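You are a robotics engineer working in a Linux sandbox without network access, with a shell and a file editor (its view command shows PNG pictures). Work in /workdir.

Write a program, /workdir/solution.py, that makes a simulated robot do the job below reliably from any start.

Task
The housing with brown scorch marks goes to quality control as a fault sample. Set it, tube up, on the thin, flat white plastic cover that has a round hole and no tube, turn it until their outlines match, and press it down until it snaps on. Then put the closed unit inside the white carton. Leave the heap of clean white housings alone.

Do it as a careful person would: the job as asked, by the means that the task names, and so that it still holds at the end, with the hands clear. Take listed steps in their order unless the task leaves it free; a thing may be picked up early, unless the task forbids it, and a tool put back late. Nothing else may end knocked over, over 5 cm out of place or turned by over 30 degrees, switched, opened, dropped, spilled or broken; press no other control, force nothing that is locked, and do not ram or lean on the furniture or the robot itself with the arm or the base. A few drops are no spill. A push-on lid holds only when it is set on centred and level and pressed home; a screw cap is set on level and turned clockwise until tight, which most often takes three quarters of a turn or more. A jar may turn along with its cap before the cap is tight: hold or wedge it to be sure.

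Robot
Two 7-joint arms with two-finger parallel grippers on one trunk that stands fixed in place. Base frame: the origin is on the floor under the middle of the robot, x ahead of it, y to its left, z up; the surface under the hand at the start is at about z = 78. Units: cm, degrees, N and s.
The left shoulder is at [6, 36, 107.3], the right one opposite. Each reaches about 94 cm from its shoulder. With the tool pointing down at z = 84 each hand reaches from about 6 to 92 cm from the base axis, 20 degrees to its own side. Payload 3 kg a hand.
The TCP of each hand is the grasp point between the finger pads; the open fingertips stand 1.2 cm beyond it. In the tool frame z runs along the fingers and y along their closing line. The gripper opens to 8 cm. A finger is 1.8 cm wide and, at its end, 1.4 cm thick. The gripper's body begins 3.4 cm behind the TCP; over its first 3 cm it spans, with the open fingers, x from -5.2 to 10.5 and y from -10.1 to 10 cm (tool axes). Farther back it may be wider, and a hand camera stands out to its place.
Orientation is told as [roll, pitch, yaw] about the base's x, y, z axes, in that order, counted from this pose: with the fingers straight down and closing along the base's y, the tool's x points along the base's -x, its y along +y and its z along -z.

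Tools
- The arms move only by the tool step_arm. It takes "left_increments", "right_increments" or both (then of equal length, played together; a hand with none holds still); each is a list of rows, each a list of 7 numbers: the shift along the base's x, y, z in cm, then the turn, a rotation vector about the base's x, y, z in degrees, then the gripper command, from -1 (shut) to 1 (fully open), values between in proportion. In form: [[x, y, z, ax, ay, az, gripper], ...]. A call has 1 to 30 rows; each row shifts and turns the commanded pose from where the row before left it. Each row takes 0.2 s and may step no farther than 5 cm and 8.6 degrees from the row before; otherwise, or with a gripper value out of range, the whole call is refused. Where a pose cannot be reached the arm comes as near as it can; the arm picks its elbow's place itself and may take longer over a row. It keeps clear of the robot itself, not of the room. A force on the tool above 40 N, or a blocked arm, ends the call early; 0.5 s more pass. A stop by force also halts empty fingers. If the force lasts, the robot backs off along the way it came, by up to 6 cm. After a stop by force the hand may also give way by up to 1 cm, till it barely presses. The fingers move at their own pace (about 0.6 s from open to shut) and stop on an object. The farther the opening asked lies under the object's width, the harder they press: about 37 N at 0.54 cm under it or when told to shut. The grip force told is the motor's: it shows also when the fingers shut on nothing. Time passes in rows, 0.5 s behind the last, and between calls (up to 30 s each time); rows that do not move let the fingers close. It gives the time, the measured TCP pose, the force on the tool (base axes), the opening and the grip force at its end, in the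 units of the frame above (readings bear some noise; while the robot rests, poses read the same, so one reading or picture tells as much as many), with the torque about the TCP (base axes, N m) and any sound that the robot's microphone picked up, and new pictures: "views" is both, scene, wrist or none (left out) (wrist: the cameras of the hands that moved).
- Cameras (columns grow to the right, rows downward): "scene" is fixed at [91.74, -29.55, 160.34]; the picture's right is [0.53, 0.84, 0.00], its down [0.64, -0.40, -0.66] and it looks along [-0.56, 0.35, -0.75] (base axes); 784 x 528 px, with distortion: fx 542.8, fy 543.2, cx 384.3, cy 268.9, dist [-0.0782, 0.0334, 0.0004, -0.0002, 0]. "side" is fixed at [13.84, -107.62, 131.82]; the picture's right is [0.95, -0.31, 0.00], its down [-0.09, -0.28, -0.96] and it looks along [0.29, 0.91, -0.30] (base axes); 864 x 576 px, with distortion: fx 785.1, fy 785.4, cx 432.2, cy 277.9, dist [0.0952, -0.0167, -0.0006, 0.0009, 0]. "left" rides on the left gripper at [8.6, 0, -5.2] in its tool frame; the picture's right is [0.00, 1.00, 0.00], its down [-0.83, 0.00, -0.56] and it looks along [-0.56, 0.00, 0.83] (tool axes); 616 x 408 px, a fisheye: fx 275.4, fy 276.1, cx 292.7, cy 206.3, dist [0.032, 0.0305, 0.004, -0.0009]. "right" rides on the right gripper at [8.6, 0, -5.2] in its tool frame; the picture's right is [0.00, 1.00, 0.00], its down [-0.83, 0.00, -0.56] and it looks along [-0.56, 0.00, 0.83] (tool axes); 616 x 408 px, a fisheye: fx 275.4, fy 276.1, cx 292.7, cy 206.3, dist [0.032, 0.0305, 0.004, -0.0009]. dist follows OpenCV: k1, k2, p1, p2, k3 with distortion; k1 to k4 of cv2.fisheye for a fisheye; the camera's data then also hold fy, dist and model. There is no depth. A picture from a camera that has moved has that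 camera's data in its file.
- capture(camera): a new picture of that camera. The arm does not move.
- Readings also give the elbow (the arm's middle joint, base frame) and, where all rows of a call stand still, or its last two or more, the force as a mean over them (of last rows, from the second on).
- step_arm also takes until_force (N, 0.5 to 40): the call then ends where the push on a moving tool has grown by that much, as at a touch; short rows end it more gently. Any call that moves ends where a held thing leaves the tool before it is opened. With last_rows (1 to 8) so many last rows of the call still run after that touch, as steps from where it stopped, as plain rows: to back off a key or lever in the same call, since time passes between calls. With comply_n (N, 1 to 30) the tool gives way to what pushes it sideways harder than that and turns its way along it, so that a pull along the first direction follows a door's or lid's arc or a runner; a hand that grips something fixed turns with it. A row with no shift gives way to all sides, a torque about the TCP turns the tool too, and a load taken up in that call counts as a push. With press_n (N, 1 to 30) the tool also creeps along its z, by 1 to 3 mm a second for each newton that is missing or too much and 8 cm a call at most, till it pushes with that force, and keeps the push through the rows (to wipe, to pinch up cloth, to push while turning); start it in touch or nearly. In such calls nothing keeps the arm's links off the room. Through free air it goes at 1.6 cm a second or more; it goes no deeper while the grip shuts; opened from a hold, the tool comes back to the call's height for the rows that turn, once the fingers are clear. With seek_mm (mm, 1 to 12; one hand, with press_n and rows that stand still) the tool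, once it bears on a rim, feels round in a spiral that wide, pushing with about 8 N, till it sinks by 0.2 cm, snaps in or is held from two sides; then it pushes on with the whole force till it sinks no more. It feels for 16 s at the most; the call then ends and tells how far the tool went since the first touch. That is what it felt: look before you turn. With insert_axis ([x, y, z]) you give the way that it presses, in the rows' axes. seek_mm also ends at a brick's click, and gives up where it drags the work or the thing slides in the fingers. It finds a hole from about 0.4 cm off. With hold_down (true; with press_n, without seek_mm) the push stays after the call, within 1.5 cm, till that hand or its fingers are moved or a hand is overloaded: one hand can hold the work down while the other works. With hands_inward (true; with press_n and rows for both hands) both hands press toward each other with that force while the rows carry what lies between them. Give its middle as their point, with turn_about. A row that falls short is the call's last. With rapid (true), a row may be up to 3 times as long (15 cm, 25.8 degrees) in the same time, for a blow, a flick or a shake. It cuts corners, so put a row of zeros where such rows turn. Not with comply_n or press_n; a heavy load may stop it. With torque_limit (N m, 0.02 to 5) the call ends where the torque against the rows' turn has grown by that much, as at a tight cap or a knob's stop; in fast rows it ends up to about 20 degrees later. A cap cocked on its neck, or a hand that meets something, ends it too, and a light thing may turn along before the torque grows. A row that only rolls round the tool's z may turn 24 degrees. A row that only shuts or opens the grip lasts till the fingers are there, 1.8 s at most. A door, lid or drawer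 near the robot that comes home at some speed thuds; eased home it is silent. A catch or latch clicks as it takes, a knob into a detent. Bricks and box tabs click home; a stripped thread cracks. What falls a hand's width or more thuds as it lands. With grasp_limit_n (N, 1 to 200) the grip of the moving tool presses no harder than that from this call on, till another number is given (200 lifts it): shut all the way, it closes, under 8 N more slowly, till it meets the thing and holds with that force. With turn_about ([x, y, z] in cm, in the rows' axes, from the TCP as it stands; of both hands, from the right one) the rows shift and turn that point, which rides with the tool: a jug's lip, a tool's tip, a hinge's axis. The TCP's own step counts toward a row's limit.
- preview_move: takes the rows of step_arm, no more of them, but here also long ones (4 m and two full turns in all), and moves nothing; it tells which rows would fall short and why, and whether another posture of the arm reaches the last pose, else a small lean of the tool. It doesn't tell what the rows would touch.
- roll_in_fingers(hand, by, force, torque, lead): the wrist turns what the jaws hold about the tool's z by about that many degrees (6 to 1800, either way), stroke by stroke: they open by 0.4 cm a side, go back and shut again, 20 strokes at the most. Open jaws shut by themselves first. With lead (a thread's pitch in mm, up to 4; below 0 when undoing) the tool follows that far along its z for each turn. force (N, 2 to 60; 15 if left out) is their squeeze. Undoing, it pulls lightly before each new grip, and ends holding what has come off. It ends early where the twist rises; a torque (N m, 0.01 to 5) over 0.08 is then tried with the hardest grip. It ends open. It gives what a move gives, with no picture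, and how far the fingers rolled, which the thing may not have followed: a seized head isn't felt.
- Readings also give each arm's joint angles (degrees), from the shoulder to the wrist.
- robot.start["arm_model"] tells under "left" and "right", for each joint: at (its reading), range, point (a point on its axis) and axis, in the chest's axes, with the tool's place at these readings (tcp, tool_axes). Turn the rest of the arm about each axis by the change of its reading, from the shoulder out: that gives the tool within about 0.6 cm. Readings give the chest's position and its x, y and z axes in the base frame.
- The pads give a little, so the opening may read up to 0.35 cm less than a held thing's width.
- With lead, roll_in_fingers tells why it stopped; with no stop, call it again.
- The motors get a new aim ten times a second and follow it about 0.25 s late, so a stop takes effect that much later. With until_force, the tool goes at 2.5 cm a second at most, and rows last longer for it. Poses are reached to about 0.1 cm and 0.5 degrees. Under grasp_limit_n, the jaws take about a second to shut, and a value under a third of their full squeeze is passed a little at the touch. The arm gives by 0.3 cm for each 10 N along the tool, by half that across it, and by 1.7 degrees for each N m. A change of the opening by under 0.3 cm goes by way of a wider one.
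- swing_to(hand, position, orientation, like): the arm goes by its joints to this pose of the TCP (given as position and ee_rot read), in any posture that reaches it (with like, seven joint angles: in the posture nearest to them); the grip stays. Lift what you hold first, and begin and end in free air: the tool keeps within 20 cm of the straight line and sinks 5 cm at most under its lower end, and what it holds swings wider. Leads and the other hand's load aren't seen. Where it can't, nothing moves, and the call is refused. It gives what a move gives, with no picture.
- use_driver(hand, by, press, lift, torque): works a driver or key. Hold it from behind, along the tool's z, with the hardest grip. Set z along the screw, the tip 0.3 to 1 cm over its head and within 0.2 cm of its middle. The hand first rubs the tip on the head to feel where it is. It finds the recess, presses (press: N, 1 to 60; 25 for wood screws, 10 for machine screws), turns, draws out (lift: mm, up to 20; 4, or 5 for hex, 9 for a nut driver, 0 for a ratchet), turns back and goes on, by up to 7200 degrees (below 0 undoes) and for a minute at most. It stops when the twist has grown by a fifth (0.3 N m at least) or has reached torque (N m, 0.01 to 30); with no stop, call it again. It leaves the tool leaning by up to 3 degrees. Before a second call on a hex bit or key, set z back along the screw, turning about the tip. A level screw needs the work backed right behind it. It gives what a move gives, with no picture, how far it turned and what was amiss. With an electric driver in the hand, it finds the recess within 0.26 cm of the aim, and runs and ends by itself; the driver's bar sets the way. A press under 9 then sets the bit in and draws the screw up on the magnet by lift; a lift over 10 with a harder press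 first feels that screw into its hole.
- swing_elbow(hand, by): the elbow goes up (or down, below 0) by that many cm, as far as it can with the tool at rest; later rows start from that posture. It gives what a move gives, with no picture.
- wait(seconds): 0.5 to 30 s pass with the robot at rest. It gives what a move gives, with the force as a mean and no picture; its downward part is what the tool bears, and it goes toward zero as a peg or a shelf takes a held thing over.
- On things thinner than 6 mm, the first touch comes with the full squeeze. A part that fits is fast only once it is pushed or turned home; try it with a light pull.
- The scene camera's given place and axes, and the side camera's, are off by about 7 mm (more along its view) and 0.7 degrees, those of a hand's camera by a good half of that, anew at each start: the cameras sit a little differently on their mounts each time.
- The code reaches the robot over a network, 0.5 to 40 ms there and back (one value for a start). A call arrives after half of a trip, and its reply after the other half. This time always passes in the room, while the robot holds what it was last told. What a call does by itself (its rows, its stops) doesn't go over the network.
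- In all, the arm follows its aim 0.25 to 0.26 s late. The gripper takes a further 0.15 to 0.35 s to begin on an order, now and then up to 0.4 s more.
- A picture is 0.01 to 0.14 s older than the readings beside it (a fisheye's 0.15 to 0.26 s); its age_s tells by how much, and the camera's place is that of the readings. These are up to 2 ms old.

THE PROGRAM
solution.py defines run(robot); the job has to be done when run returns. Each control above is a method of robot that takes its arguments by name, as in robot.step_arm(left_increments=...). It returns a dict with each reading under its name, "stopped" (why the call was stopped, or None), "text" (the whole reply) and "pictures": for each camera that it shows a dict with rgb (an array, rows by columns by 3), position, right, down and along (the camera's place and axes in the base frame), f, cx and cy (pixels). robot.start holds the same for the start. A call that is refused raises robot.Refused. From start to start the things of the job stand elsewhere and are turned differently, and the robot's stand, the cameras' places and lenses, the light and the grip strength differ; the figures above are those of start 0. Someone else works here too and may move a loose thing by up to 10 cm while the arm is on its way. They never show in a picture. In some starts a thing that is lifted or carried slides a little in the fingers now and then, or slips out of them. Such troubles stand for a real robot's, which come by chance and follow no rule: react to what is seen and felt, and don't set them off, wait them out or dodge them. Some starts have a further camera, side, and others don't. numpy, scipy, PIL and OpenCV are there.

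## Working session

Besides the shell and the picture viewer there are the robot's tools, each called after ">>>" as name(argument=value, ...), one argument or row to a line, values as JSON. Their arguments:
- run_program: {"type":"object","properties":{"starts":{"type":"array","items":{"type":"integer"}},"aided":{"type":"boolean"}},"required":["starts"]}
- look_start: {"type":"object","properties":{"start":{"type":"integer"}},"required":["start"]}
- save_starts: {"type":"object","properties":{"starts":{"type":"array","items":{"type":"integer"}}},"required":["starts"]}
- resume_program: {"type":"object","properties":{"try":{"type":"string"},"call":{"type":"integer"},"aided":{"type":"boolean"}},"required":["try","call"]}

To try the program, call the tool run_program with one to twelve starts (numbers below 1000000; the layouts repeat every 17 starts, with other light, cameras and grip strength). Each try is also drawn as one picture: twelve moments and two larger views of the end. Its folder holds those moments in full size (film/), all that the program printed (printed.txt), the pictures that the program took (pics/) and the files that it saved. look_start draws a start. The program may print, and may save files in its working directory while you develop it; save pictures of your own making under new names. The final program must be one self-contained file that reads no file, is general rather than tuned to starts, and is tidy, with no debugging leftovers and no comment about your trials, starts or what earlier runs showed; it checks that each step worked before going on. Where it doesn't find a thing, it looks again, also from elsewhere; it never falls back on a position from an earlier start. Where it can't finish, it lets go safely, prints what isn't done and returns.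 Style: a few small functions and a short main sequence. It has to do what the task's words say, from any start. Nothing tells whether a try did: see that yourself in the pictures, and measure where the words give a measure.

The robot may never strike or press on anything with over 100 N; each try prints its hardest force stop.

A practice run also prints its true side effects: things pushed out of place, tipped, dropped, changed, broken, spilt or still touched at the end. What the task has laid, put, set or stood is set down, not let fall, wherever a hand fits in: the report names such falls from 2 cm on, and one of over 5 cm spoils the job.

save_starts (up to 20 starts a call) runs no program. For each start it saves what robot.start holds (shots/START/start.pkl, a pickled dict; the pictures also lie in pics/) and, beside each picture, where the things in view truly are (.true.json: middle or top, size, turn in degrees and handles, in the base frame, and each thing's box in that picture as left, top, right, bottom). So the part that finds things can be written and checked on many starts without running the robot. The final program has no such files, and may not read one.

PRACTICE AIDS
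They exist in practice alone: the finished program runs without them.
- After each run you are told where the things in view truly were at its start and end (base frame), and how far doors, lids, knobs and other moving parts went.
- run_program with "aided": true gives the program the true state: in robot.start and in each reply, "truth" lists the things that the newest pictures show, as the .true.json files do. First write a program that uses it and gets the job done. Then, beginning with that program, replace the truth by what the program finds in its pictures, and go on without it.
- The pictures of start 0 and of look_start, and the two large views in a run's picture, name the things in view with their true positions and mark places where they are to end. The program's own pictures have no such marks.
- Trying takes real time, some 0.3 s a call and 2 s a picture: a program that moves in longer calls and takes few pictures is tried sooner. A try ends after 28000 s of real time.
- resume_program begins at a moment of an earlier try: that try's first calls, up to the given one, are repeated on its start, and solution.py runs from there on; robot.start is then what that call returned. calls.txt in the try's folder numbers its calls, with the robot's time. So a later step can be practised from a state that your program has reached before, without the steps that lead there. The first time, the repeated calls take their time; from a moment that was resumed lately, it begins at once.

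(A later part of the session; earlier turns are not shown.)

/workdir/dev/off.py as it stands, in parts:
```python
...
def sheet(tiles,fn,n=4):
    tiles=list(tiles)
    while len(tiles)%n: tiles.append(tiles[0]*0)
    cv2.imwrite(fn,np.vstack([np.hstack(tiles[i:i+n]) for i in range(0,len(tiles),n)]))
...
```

View /tmp/a.png

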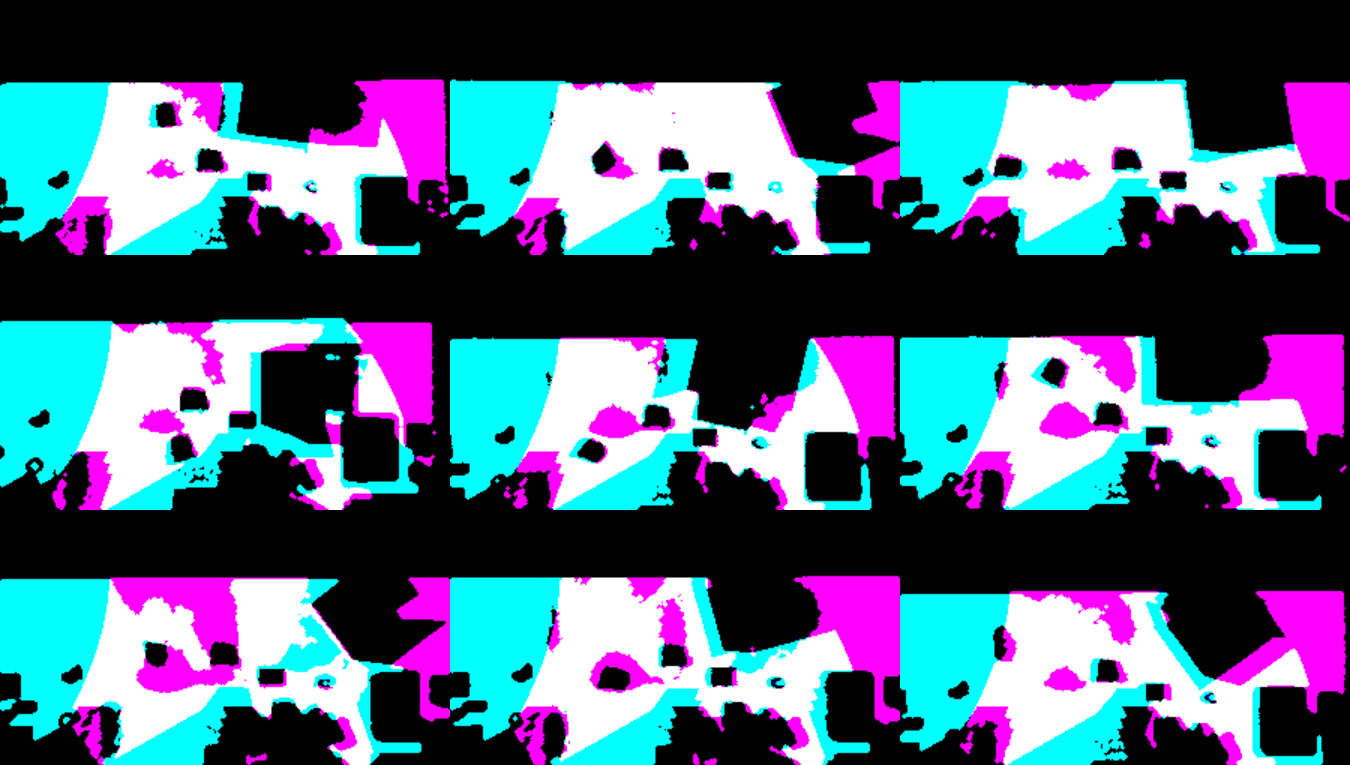

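```bash
cd /workdir && ls -la . dev runs && cat dev/p1_vision.py
```

```text
.:
total 32
drwxr-xr-x  7 agent agent 4096 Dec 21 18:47 .
drwxr-xr-x 22 root  root  4096 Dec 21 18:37 ..
drwxr-xr-x  2 agent agent 4096 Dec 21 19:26 dev
drwxr-xr-x  2 agent agent 4096 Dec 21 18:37 pics
drwxr-xr-x 16 agent agent 4096 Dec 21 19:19 runs
drwxr-xr-x 19 agent agent 4096 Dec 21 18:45 shots
-rw-r--r--  1 agent agent 3261 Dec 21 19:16 solution.py
drwxr-xr-x  3 agent agent 4096 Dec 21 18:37 start0

dev:
total 84
drwxr-xr-x 2 agent agent  4096 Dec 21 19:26 .
drwxr-xr-x 7 agent agent  4096 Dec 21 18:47 ..
-rw-r--r-- 1 agent agent  1090 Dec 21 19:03 ba.pkl
-rw-r--r-- 1 agent agent  3356 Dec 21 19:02 ba.py
-rw-r--r-- 1 agent agent  2048 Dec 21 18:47 base.py
-rw-r--r-- 1 agent agent  1285 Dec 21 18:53 cam.py
-rw-r--r-- 1 agent agent   838 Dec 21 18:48 e1.py
-rw-r--r-- 1 agent agent   927 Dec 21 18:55 e2.py
-rw-r--r-- 1 agent agent  1738 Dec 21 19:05 e3.py
-rw-r--r-- 1 agent agent  1597 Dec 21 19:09 e4.py
-rw-r--r-- 1 agent agent  1213 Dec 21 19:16 e5.py
-rw-r--r-- 1 agent agent  2527 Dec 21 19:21 fitmodel.py
-rw-r--r-- 1 agent agent  1402 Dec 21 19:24 off.py
-rw-r--r-- 1 agent agent 18503 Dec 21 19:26 p1_vision.py
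-rw-r--r-- 1 agent agent  1749 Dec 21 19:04 rect.py
-rw-r--r-- 1 agent agent  1194 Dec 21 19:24 t1.py
-rw-r--r-- 1 agent agent  1293 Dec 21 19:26 t2.py

runs:
total 64
drwxr-xr-x 16 agent agent 4096 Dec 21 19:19 .
drwxr-xr-x  7 agent agent 4096 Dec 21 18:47 ..
drwxr-xr-x  4 agent agent 4096 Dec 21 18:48 002_start0
drwxr-xr-x  4 agent agent 4096 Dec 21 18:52 003_start0
drwxr-xr-x  4 agent agent 4096 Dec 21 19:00 004_start0
drwxr-xr-x  4 agent agent 4096 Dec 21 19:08 005_start0
drwxr-xr-x  4 agent agent 4096 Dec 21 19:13 006_start0
drwxr-xr-x  4 agent agent 4096 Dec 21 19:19 007_start0
drwxr-xr-x  4 agent agent 4096 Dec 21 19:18 007_start1
drwxr-xr-x  4 agent agent 4096 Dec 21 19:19 007_start2
drwxr-xr-x  4 agent agent 4096 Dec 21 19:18 007_start3
drwxr-xr-x  4 agent agent 4096 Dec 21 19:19 007_start4
drwxr-xr-x  4 agent agent 4096 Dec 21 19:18 007_start5
drwxr-xr-x  4 agent agent 4096 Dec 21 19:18 007_start6
drwxr-xr-x  4 agent agent 4096 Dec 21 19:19 007_start7
drwxr-xr-x  4 agent agent 4096 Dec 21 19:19 007_start8
"""Snap the scorched housing onto the flat cover and put the closed unit into the white carton.

Things are found by fitting edge models to the pictures of the hand cameras.
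Poses are 4 x 4 matrices in the base frame; lengths are in cm, angles in degrees.
"""
import cv2
import numpy as np
from scipy import ndimage
from scipy.spatial.transform import Rotation

TABLE = 78.0


# ---------------------------------------------------------------- geometry

def frame(shift=(0, 0, 0), turn=(0, 0, 0)):
    """The pose given by a shift and a rotation vector."""
    pose = np.eye(4)
    pose[:3, :3] = cv2.Rodrigues(np.radians(np.array(turn, float)))[0]
    pose[:3, 3] = shift
    return pose


def stand(x, y, yaw):
    """An upright frame on the table."""
    return frame((x, y, TABLE), (0, 0, yaw))


def up(height):
    return frame((0, 0, height))


def inv(pose):
    return np.linalg.inv(pose)


def place(pose, points):
    return np.asarray(points, float) @ pose[:3, :3].T + pose[:3, 3]


def unit(vectors):
    return vectors / (np.linalg.norm(vectors, axis=-1, keepdims=True) + 1e-9)


def rotvec(pose):
    return Rotation.from_matrix(pose[:3, :3]).as_rotvec(degrees=True)


def heading(pose):
    """The turn about the vertical that is left of a pose when its lean is taken out."""
    return np.degrees(np.arctan2(pose[1, 0] - pose[0, 1], pose[0, 0] + pose[1, 1]))


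def apart(a, b):
    return np.linalg.norm(a[:3, 3] - b[:3, 3])


def arc(x, y, radius, start=0, end=360):
    angles = np.radians(np.linspace(start, end, 25))
    return np.c_[x + radius * np.cos(angles), y + radius * np.sin(angles)]


def at_height(line, z):
    return np.c_[line, np.broadcast_to(z, len(line))]


def along(line, spacing):
    """Evenly spaced points on a polyline, and its direction at each."""
    line = np.asarray(line, float)
    way = np.r_[0, np.cumsum(np.linalg.norm(np.diff(line, axis=0), axis=1))]
    marks = np.linspace(0, way[-1], max(5, round(way[-1] / spacing) + 1))
    ends = np.stack([np.interp(marks, way, column) for column in line.T], axis=1)
    return (ends[1:] + ends[:-1]) / 2, unit(np.diff(ends, axis=0))


# ---------------------------------------------------------------- models of the things

RIM, OUTLINE, CREASE = range(3)


class Shape:
    """Edges to look for, and upright prisms (outline, bottom, top) that hide what is behind them.

    Seen from above, a RIM is brighter on its left. A CREASE may be brighter on either side, and
    so may an OUTLINE, which shows only against the background.
    """

    def __init__(self, edges, prisms, rest, spacing, cell):
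        samples = [along(line, spacing) for _, line in edges]
        self.points = np.vstack([points for points, _ in samples])
        self.tangents = np.vstack([tangents for _, tangents in samples])
        self.kinds = np.repeat([kind for kind, _ in edges], [len(p) for p, _ in samples])
        self.outward = unit(np.cross(self.tangents, (0, 0, 1)) + (1e-6, 0, 0))
        self.rest, self.cell = rest, cell
        self.bottom, self.top = np.full((400, 400), np.inf), np.full((400, 400), -np.inf)
        for outline, bottom, top in prisms:
            corners = np.round(np.asarray(outline) / cell + 200).astype(np.int32)
            inside = cv2.fillPoly(np.zeros((400, 400), np.uint8), [corners], 1) > 0
            self.bottom[inside] = np.minimum(self.bottom[inside], bottom)
            self.top[inside] = np.maximum(self.top[inside], top)
        self.levels = np.linspace(self.bottom.min(), self.top.max(), 40)

    def blocks(self, eye, points):
        """Whether each line of sight meets the shape before its point, and beyond it."""
        rays = points - eye
        depth = (self.levels - eye[2]) / rays[:, 2:]
        spots = eye[:2] + depth[..., None] * rays[:, None, :2]
        cols, rows = np.clip(np.round(spots / self.cell + 200), 0, 399).astype(int).transpose(2, 0, 1)
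        hit = (self.levels >= self.bottom[rows, cols]) & (self.levels <= self.top[rows, cols]) & (depth > 0)
        return (hit & (depth < 1)).any(axis=1), (hit & (depth >= 1)).any(axis=1)


# Housing and cover share one frame: its origin is on the tube's axis in the plane where they
# meet, z runs up the tube and x toward the open end of the D-shaped outline.
OPEN_END = np.array([(3.66, -3.2), (3.91, -2.86), (4.18, -2.25), (4.34, -1.58), (4.45, -0.8), (4.49, 0),
                     (4.44, 1.42), (4.48, 1.98), (4.64, 2.48), (4.85, 2.92), (4.89, 3.2)])
WALL = np.vstack([OPEN_END[-1], arc(0, 0, 3.2, 90, 270), OPEN_END[0]])
BODY = np.vstack([WALL, OPEN_END])
LUGS = [(-2.58, -2.39, 223), (1.31, -3.52, 270), (3.36, -3.52, 270),
        (4.39, 3.52, 90), (3.84, 3.52, 90), (-2.2, 2.76, 129)]
CUP = (-2.82, 1.9)
CUP_LUGS = [(-4.06, 1.01, 216), (-4.13, 2.63, 151), (-2.42, 3.35, 75)]
TUBE_RADIUS, TUBE_TOP = 1.23, 3.46
ON_LEGS = frame((0, 0, 1.67), (-8.4, -9.7, 0))


def lug_edges(lugs, z):
    lines = [arc(x, y, 0.26, facing - 100, facing + 100) for x, y, facing in lugs]
    lines += [arc(x, y, 0.11)[::-1] for x, y, _ in lugs]
    return [(RIM, at_height(line, z)) for line in lines]


def ring_edges(x, y, radius, z):
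    return [(RIM, at_height(line, z)) for line in (arc(x, y, radius), arc(x, y, radius - 0.16)[::-1])]


def cover_shape():
    edges = [(RIM, at_height(WALL, 0)), (RIM, at_height(arc(0, 0, 1.07)[::-1], -0.45)),
             (RIM, at_height(OPEN_END, np.interp(OPEN_END[:, 1], (-3.2, 0, 2, 3.2), (-0.3, -0.17, -0.16, 0))))]
    prisms = [(arc(x, y, 0.26), -0.35, -0.05) for x, y, _ in LUGS]
    return Shape(edges + lug_edges(LUGS, 0), prisms, ON_LEGS, 0.14, 0.04)


def housing_shape(closed):
    bottom = -0.65 if closed else 0
    edges = [(OUTLINE, at_height(line, z)) for line, z in
             ((BODY, 0.85), (WALL, bottom), (arc(*CUP, 1.36), 0.65))]
    edges += lug_edges(LUGS[:-1], 0.33) + lug_edges(CUP_LUGS, 1.5)
    edges += ring_edges(*CUP, 1.36, 1.5) + ring_edges(0, 0, TUBE_RADIUS, TUBE_TOP)
    prisms = [(BODY, bottom, 0.85), (arc(*CUP, 1.36), 0.65, 1.5), (arc(0, 0, TUBE_RADIUS), 0.85, TUBE_TOP)]
    prisms += [(arc(x, y, 0.26), bottom / 2, 0.33) for x, y, _ in LUGS]
    prisms += [(arc(x, y, 0.26), 0.75, 1.5) for x, y, _ in CUP_LUGS]
    return Shape(edges, prisms, ON_LEGS if closed else np.eye(4), 0.14, 0.04)


# The carton's frame lies in the middle of its floor; the end at -x is open.
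# Its walls (from, to, height) are a short one with its flap, the closed end and the one with the top flap.
CARTON_WALLS = [((-17.0, -10.05), (-10.25, -11.75), 8.0), ((-10.25, -11.75), (10.25, -11.75), 9.2),
                ((10.25, -11.75), (10.25, 11.75), 9.2), ((10.25, 11.75), (-10.25, 11.75), 14.2)]


def carton_shape():
    corners = np.array([(-10.25, -11.75), (10.25, -11.75), (10.25, 11.75), (-10.25, 11.75)])
    lines = [at_height(corners[:3], 9.2), at_height(corners[[0, 1, 2, 3, 0]], 0.15)]
    lines += [[(x, y, 0), (x, y, 9.2)] for x, y in corners]
    lines += [[(10.25, 11.75, 9.2), (10.25, 12.3, 14.2), (-10.25, 12.3, 14.2), (-10.25, 11.75, 9.2)],
              [(-10.25, -11.75, 8.0), (-17.0, -10.05, 8.0), (-17.0, -10.05, 0.3)],
              [(-10.25, 7.4, 0.2), (-18.7, 7.4, 1.9), (-18.7, -11.5, 1.9), (-10.25, -11.5, 0.2)]]
    prisms = [([a, b], 1.5, height - 1) for a, b, height in CARTON_WALLS]
    return Shape([(CREASE, line) for line in lines], prisms, np.eye(4), 0.7, 0.25)


COVER, HOUSING, UNIT, CARTON = cover_shape(), housing_shape(False), housing_shape(True), carton_shape()


# ---------------------------------------------------------------- pictures

def sample(image, pixels):
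    return ndimage.map_coordinates(image, [pixels[..., 1], pixels[..., 0]], order=1, mode="nearest")


class View:
    """A picture of a hand's fisheye camera, with the hand's state at that moment."""

    def __init__(self, picture, hand):
        self.lens, self.hand, self.tool, self.gap = picture, hand, hand.pose, hand.gap
        self.rgb = cv2.GaussianBlur(picture["rgb"].astype(np.float32), (0, 0), 0.6)
        axes = Rotation.from_matrix(np.array([picture["right"], picture["down"], picture["along"]]).T)
        self.nominal = frame(picture["position"], axes.as_rotvec(degrees=True))

    def camera(self, mount=None):
        mount = self.hand.mount if mount is None else mount
        return self.nominal @ frame(mount[:3], mount[3:])

    def project(self, points, mount=None):
        lens, rays = self.lens, place(inv(self.camera(mount)), points)
        angle = np.arctan2(np.hypot(rays[..., 0], rays[..., 1]), rays[..., 2])
        bent = angle * np.polyval([*lens["dist"][::-1], 1], angle ** 2)
        return unit(rays[..., :2]) * bent[..., None] * (lens["f"], lens["fy"]) + (lens["cx"], lens["cy"])

    def shows(self, points):
        """Whether points lie within the picture and are not behind the gripper."""
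        pixels = self.project(points)
        shown = ((pixels > 4) & (pixels < np.array(self.rgb.shape[1::-1]) - 5)).all(axis=-1)
        shown &= np.linalg.norm(pixels - (self.lens["cx"], self.lens["cy"]), axis=-1) < 1.12 * self.lens["f"]
        eye, points = (inv(self.tool) @ self.camera())[:3, 3], place(inv(self.tool), points)
        for x in (3.4, 1.1, 0.0, -1.1):
            depth = (x - eye[0]) / (points[..., 0] - eye[0])
            _, y, z = np.moveaxis(eye + depth[..., None] * (points - eye), -1, 0)
            beside = np.abs(y) - self.gap / 2
            finger = (x < 2) & (z < 1.5) & (beside > -0.2) & (beside < 1.9 + np.maximum(0, -z))
            shown &= ~((depth > 0) & (depth < 1) & (finger | (z < -3.2)))
        return shown

    def edges(self, shape, pose, held=None):
        """The shape's edge points that should show: their indices, pixels and normals in the picture."""
        eye = self.camera()[:3, 3]
        beside = shape.points + 2 * shape.cell * shape.outward + (0, 0, 0.02)
        hidden, backed = shape.blocks(place(inv(pose), eye), beside)
        keep = ~hidden & ~(backed & (shape.kinds == OUTLINE)) & self.shows(place(pose, shape.points))
        if held is not None:
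            to_held = inv(self.tool @ held)
            for margin in ((0, 0, 0), (0.15, 0, 0), (-0.15, 0, 0), (0, 0.15, 0), (0, -0.15, 0)):
                keep &= ~UNIT.blocks(place(to_held, eye) + margin, place(to_held @ pose, shape.points) + margin)[0]
        index = np.flatnonzero(keep)
        pixels, ahead, outside = (self.project(place(pose, shape.points[index] + 0.02 * step))
                                  for step in (0, shape.tangents[index], shape.outward[index]))
        normals = unit((ahead - pixels)[:, ::-1] * (1, -1))
        normals *= np.where(((outside - pixels) * normals).sum(axis=1) < 0, -1, 1)[:, None]
        return index, pixels, normals

    def match(self, shape, pose, reach, held=None):
        """For each edge point that should show, the best edge in the picture within reach (pixels)."""
        index, pixels, normals = self.edges(shape, pose, held)
        steps = np.arange(-reach - 0.5, reach + 0.6, 0.25)
        profiles = sample(self.rgb[..., 0], pixels[:, None] + steps[:, None] * normals[:, None])
        drops, steps = profiles[:, :-4] - profiles[:, 4:], steps[2:-2]
        drops = np.where(shape.kinds[index, None] == RIM, np.maximum(drops, 0), np.abs(drops))
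        best = (drops * np.exp(-(steps / reach) ** 2)).argmax(axis=1)
        near = np.abs(steps - steps[best, None]) < 1.1
        weights = np.where(near, drops, 0) ** 4 + 1e-9
        offsets = (weights * steps).sum(axis=1) / weights.sum(axis=1)
        height = drops[np.arange(len(best)), best]
        return index, pixels + offsets[:, None] * normals, normals, height ** 2 / (height ** 2 + 12), offsets

    def agreement(self, shape, pose, held=None):
        """How well the picture bears out the shape at this pose, from 0 to 1."""
        *_, strength, offsets = self.match(shape, pose, 3, held)
        return (strength * np.exp(-(offsets / 1.3) ** 2)).sum() / max(len(strength), 0.15 * len(shape.points))


# ---------------------------------------------------------------- finding things

ON_TABLE = (2, 2, 0.15, 0.4, 0.4, 20)
MOUNT_SPREAD = (0.45, 0.45, 0.45, 0.45, 0.45, 0.45)


def fit(shape, views, base, rest, spread, held=None, calibrate=False):
    """Refine the pose base @ rest. It may give way by about spread (shifts, turns) in the axes of base.

    With calibrate, the error of the camera's mount is estimated too and kept with the hand.
    """
    hand = views[0].hand
    state = np.r_[np.zeros(7), hand.mount if calibrate else []]
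    stiffness = 1 / np.r_[spread, 0.3, MOUNT_SPREAD if calibrate else []] ** 2

    def pose_of(state):
        return base @ frame(state[:3], state[3:6]) @ rest

    def misses(state, matches):
        mount = state[7:] if calibrate else None
        return np.concatenate([
            ((view.project(place(pose_of(state), shape.points[index]), mount) - pixels) * normals).sum(axis=1)
            + state[6] for view, (index, pixels, normals, _, _) in zip(views, matches)])

    for reach in (12, 9, 6, 6, 4, 3, 2, 2)[0 if calibrate else 2:]:
        matches = [view.match(shape, pose_of(state), reach, held) for view in views]
        strength = np.concatenate([match[3] for match in matches])
        start = misses(state, matches)
        slopes = np.stack([(misses(state + 0.01 * e, matches) - start) / 0.01 for e in np.eye(len(state))], axis=1)
        step = np.zeros(len(state))
        for _ in range(5):
            weighted = slopes.T * strength / (1 + ((start + slopes @ step) / (0.35 * reach)) ** 2) ** 2 / 3
            step = -np.linalg.solve(weighted @ slopes + np.diag(stiffness), weighted @ start + stiffness * state)
        state += step
        if calibrate:
            hand.mount = state[7:].copy()
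    return pose_of(state)


def sweep(shape, view, x, y, radius, step, held=None):
    """Try the resting shape at every turn and place near (x, y); give the most promising stands."""
    centre = view.project(np.array([(x, y, TABLE), (x + step, y, TABLE), (x, y + step, TABLE)]))
    blur = max(1.0, 0.6 * np.linalg.norm(centre[1:] - centre[0], axis=1).max())
    slope = np.stack([ndimage.gaussian_filter(view.rgb[..., 0], blur, order=o) for o in ((0, 1), (1, 0))], axis=-1)
    slope /= np.linalg.norm(slope, axis=-1, keepdims=True) + 5 / blur
    shifts = np.mgrid[-radius:radius + step:step, -radius:radius + step:step].reshape(2, -1).T
    results = []
    for yaw in range(0, 360, 5):
        pose = stand(x, y, yaw) @ shape.rest
        index, pixels, normals = (part[::2] for part in view.edges(shape, pose, held))
        points = place(pose, shape.points[index])
        motion = np.stack([view.project(points + axis) - pixels for axis in np.eye(3)[:2]], axis=1)
        spots = np.clip(np.round(pixels[:, None] + shifts @ motion), 0, np.array(slope.shape[1::-1]) - 1).astype(int)
        drops = -(slope[spots[..., 1], spots[..., 0]] * normals[:, None]).sum(axis=-1)
        drops = np.where(shape.kinds[index, None] == RIM, drops, np.abs(drops))
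        scores = drops.sum(axis=0) / max(len(index), 0.1 * len(shape.points))
        results.append((scores.max(), *(shifts[scores.argmax()] + (x, y)), yaw))
    scores = np.array([result[0] for result in results])
    peaks = np.flatnonzero(scores == ndimage.maximum_filter1d(scores, 7, mode="wrap"))
    return [stand(*results[i][1:]) for i in sorted(peaks, key=lambda i: -scores[i])[:3]]


CELL = 0.5
GRID = np.moveaxis(np.mgrid[15:100:CELL, -75:75:CELL], 0, -1)


def colours(view, points):
    pixels = view.project(points)
    return [sample(view.rgb[..., channel], pixels) for channel in range(3)]


def top_view(view, height):
    """The red, green and blue that the view shows at GRID, this high over the table, and where it shows."""
    points = np.dstack([GRID, np.full(GRID.shape[:2], TABLE + height)])
    return *colours(view, points), view.shows(points)


def bare_table(views):
    """Where on GRID at least one view shows the teal table top."""
    bare = np.zeros(GRID.shape[:2], bool)
    for view in views:
        red, green, blue, shown = top_view(view, 0)
        bare |= shown & (red < 0.88 * green) & (blue < 1.6 * green) & (green < 1.25 * blue)
    return ndimage.binary_opening(bare, iterations=1)


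def warmth(red, blue):
    return (red - blue) / (red + blue + 20)


def is_scorched(view, pose):
    """Whether the top of the housing at this pose is blotched with brown."""
    points = place(pose, np.vstack([at_height(along(BODY * size, 0.3)[0], 0.9) for size in (0.55, 0.7, 0.85)]))
    red, _, blue = colours(view, points)
    low, high = np.percentile(warmth(red, blue), (20, 90))
    return high - low > 0.09


def likely_places(shape, view):
    """Places where the view shows a patch of about the shape's size and colour, best first."""
    red, green, blue, shown = top_view(view, 2)
    if shape in (HOUSING, UNIT):
        warm = warmth(red, blue)
        mark = np.clip(warm, 0, 0.25) * (warm < 0.5) * (green < 0.9 * red)
    else:
        mark = np.clip(red / np.percentile(red[shown], 97), 0, 0.7) * (np.abs(warmth(red, blue)) < 0.2)
    table = cv2.convexHull(cv2.findNonZero(bare_table([view]).astype(np.uint8)))
    mark = mark * shown * cv2.fillConvexPoly(np.zeros(shown.shape), table, 1)
    size = (8 if shape is CARTON else 2.5) / CELL
    response = ndimage.gaussian_filter(mark, size)
    if shape is not CARTON:
        response -= 1.5 * ndimage.gaussian_filter(mark, 2.2 * size)
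    peaks = (response == ndimage.maximum_filter(response, int(2 * size))) & (response > 0)
    return GRID[peaks][np.argsort(-response[peaks])][:2 if shape is CARTON else 4]


def is_there(shape, view, pose, held=None):
    return view.agreement(shape, pose, held) > 0.5 and (shape not in (HOUSING, UNIT) or is_scorched(view, pose))


def locate(shape, view, last=None, held=None):
    """The pose of the resting shape in this view, or None. A place where it was last seen is tried first."""
    def refined(base):
        return fit(shape, [view], base, shape.rest, ON_TABLE, held)

    if last is not None:
        pose = refined(stand(*last[:2, 3], heading(last)))
        if is_there(shape, view, pose, held):
            return pose
    radius, step = (9, 0.75) if shape is CARTON else (2.7, 0.3)
    for x, y in likely_places(shape, view):
        poses = [refined(base) for base in sweep(shape, view, x, y, radius, step, held)]
        pose = max(poses, key=lambda pose: view.agreement(shape, pose, held))
        if is_there(shape, view, pose, held):
            return pose
    return None
```

```bash
cd /workdir && cat dev/base.py dev/off.py dev/t2.py dev/e5.py
```

```text
import numpy as np, pickle, math
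from scipy.spatial.transform import Rotation as Rot
R0=np.diag([-1.,1,-1])
def rz(a): return Rot.from_euler('z',a,degrees=True).as_matrix()
def ry(a): return Rot.from_euler('y',a,degrees=True).as_matrix()
def rx(a): return Rot.from_euler('x',a,degrees=True).as_matrix()
class Arm:
    def __init__(s,robot,side):
        s.robot=robot; s.side=side; s.r=robot.start; s.grip=1.0
        s.sync()
    def meas(s):
        return np.array(s.r[s.side+'_position'],float), Rot.from_euler('xyz',s.r[s.side+'_ee_rot'],degrees=True).as_matrix()@R0
    def sync(s): s.p,s.R=s.meas()
    def rows(s,p,R,step=4.0,ang=8.0):
        d=np.asarray(p)-s.p; w=Rot.from_matrix(R@s.R.T).as_rotvec(degrees=True)
        n=max(1,math.ceil(np.linalg.norm(d)/step),math.ceil(np.linalg.norm(w)/ang))
        return [[*map(float,d/n),*map(float,w/n),s.grip]]*n
    def call(s,rows,**k):
        s.r=s.robot.step_arm(**{s.side+'_increments':rows},**k); return s.r
    def go(s,p,R=None,step=4.0,ang=8.0,**k):
        R=s.R if R is None else R
        rows=s.rows(p,R,step,ang)
        for i in range(0,len(rows),30):
            s.call(rows[i:i+30],**k)
            if s.r['stopped']: break
        s.p,s.R=np.array(p,float),R
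        pm,Rm=s.meas()
        err=np.linalg.norm(pm-s.p),np.degrees(Rot.from_matrix(Rm@R.T).magnitude())
        if s.r['stopped'] or err[0]>0.5 or err[1]>2:
            print('go',np.round(p,2),'stopped',s.r['stopped'],np.round(err,2)); s.sync()
        return s.r
    def setgrip(s,g,**k):
        s.grip=g; return s.call([[0,0,0,0,0,0,g]],**k)
SH=[]
def snap(robot,arm,tag,cam=None):
    r=robot.capture(camera=cam or arm.side)
    SH.append(dict(tag=tag,pic=r['pictures'][cam or arm.side],pose=arm.meas(),r={k:v for k,v in r.items() if k!='pictures'}))
    return r
def dump(): pickle.dump(SH,open('shots.pkl','wb'))
def thing(r,name):
    t=r['truth']; t=t['things'] if isinstance(t,dict) else t
    for x in t:
        if x['name']==name: return x
CAM=np.array([8.6,0,-5.2]); AL=np.array([-0.5625,0,0.8268])
import sys,pickle,time,types,importlib; sys.path.insert(0,'/workdir/dev')
import numpy as np, cv2
from p1_vision import *
class FakeHand:
    def __init__(s): s.mount=np.zeros(6); s.pose=None; s.gap=8
def mkview(shot,hand,gap=8):
    p,R=shot['pose']; M=np.eye(4); M[:3,:3]=R; M[:3,3]=p; hand.pose=M; hand.gap=gap
    return View(shot['pic'],hand)
def draw(view,items,size=420,pad=15,held=None):
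    ms=[view.match(sh,po,3,held if sh is COVER or sh is CARTON else None) for sh,po in items]
    px=np.vstack([m[1]-m[4][:,None]*m[2] for m in ms]); 
    if len(px)==0: return np.zeros((size,size,3),np.uint8)
    lo,hi=px.min(0)-pad,px.max(0)+pad; k=size/(hi-lo).max(); c=(lo+hi)/2
    M=np.array([[k,0,size/2-k*c[0]],[0,k,size/2-k*c[1]]])
    im=cv2.warpAffine((255*(view.lens['rgb'][:,:,::-1]/255.)**.75).astype(np.uint8),M,(size,size),flags=cv2.INTER_CUBIC)
    for m in ms:
        for p,s,o in zip(m[1]-m[4][:,None]*m[2],m[3],m[4]):
            q=M@[*p,1]; good=s*np.exp(-(o/1.3)**2)>.4
            cv2.circle(im,(int(round(q[0])),int(round(q[1]))),1,(0,255,0) if good else (0,0,255),-1)
    return im
def sheet(tiles,fn,n=4):
    tiles=list(tiles)
    while len(tiles)%n: tiles.append(tiles[0]*0)
    cv2.imwrite(fn,np.vstack([np.hstack(tiles[i:i+n]) for i in range(0,len(tiles),n)]))
def desc(P): return f"{np.round(P[:3,3],2)} yaw {heading(P):.1f} lean {np.degrees(np.arccos(min(1,P[2,2]))):.1f}"
from off import *
import p1_vision as V, json, glob
tiles=[]
def report(s,tag,v,tr):
    for nm,sh in (('scorched housing',HOUSING),('plastic cover',COVER),('white carton',CARTON)):
        if nm not in tr: continue
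        c=np.array(tr[nm]['centre']); lp=likely_places(sh,v); t0=time.time()
        rank=[i for i,p in enumerate(lp) if np.hypot(*(p-c[:2]))<(9 if sh is CARTON else 3.5)]
        p=locate(sh,v); vis=v.shows(c[None])[0]
        if p is None: res='none' if vis else '-'
        else:
            e=np.hypot(*(p[:2,3]-c[:2])); dy=(heading(p)-tr[nm]['yaw']+180)%360-180
            res=f'{v.agreement(sh,p):.2f}'+('' if e<2.3 and abs(dy)<5 else f' WRONG {e:.1f} {dy:.0f}')
        print(f' | {nm[-7:]} r{rank} {res}',end='')
    print()
for s in range(9):
    S={x['tag']:x for x in pickle.load(open(f'runs/007_start{s}/shots.pkl','rb'))}
    tr={}
    for x in S.values(): tr.update({t['name']:t for t in x['r']['truth']})
    R,L=FakeHand(),FakeHand(); vr,vl=mkview(S['survey_right'],R),mkview(S['survey_left'],L)
    for tag,v in (('R',vr),('L',vl)):
        print(s,tag,end=''); report(s,tag,v,tr)
    tiles.append(np.dstack([bare_table([vr,vl]),bare_table([vr]),bare_table([vl])]).astype(np.uint8)*255)
sheet([cv2.resize(t,None,fx=1.5,fy=1.5) for t in tiles],'/tmp/a.png',3)
def run(robot):
    A=Arm(robot,'right'); L=Arm(robot,'left')
    truth={t['name']:t for t in robot.start['truth']}
    for c in ('left','right','scene'):
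        SH.append(dict(tag='start_'+c,pic=robot.start['pictures'][c],pose=(L if c=='left' else A).meas(),r={'truth':robot.start['truth']}))
    R=ry(22)@R0
    L.go(np.array([52,27,123])-R@CAM,R); A.go(np.array([58,-20,123])-R@CAM,R); robot.wait(seconds=.5)
    for arm,tag,cam in ((L,'survey_left',None),(A,'survey_right',None),(A,'survey_scene','scene')):
        r=snap(robot,arm,tag,cam)
        truth.update({t['name']:t for t in r['truth']})
    print(L.r['left_joint angles'],A.r['right_joint angles'])
    pin=truth.get('bench scale tare button')
    h=truth.get('scorched housing')
    c=np.array(truth['plastic cover']['centre'])
    todo=[('cover',c,[(0,0,19)])]
    if h: todo.append(('housing',np.array(h['centre']),[(0,0,21),(-45,0,21),(45,0,21)]))
    for nm,o,views in todo:
        for yaw,pitch,d in views:
            R=rz(yaw)@ry(pitch)@R0
            al=np.array([-np.sin(np.radians(22)),0,np.cos(np.radians(22))])
            A.go(o-R@(al*d+CAM),R); A.r=robot.wait(seconds=.5)
            snap(robot,A,f'{nm}_{yaw}_{pitch}')
    dump()
```

View /workdir/start0/pics/000_scene.png

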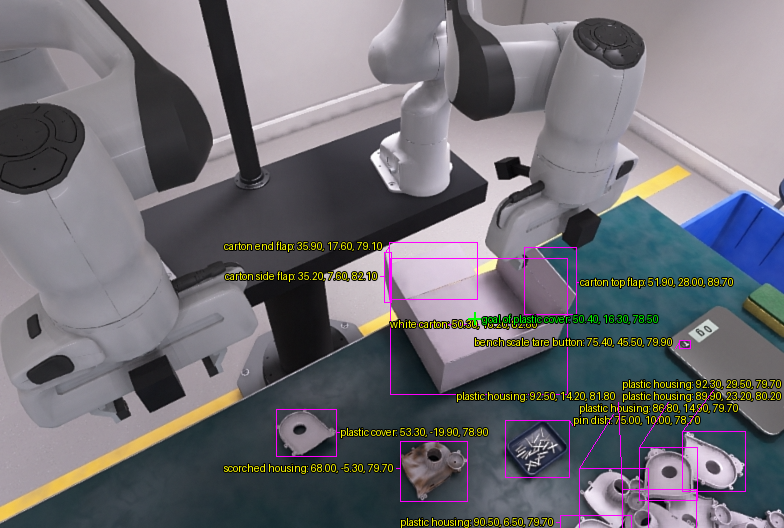

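```bash
cd /workdir && cat > /tmp/v.py <<'E'
import sys; sys.path.insert(0,'dev')
from off import *
t=[]
for s in (0,3,5,6):
    S={x['tag']:x for x in pickle.load(open(f'runs/007_start{s}/shots.pkl','rb'))}
    t+= [S['survey_left']['pic']['rgb'][:,:,::-1],S['survey_right']['pic']['rgb'][:,:,::-1]]
sheet(t,'/tmp/a.png',2)
E
python /tmp/v.py
```

```text
(no output)
```

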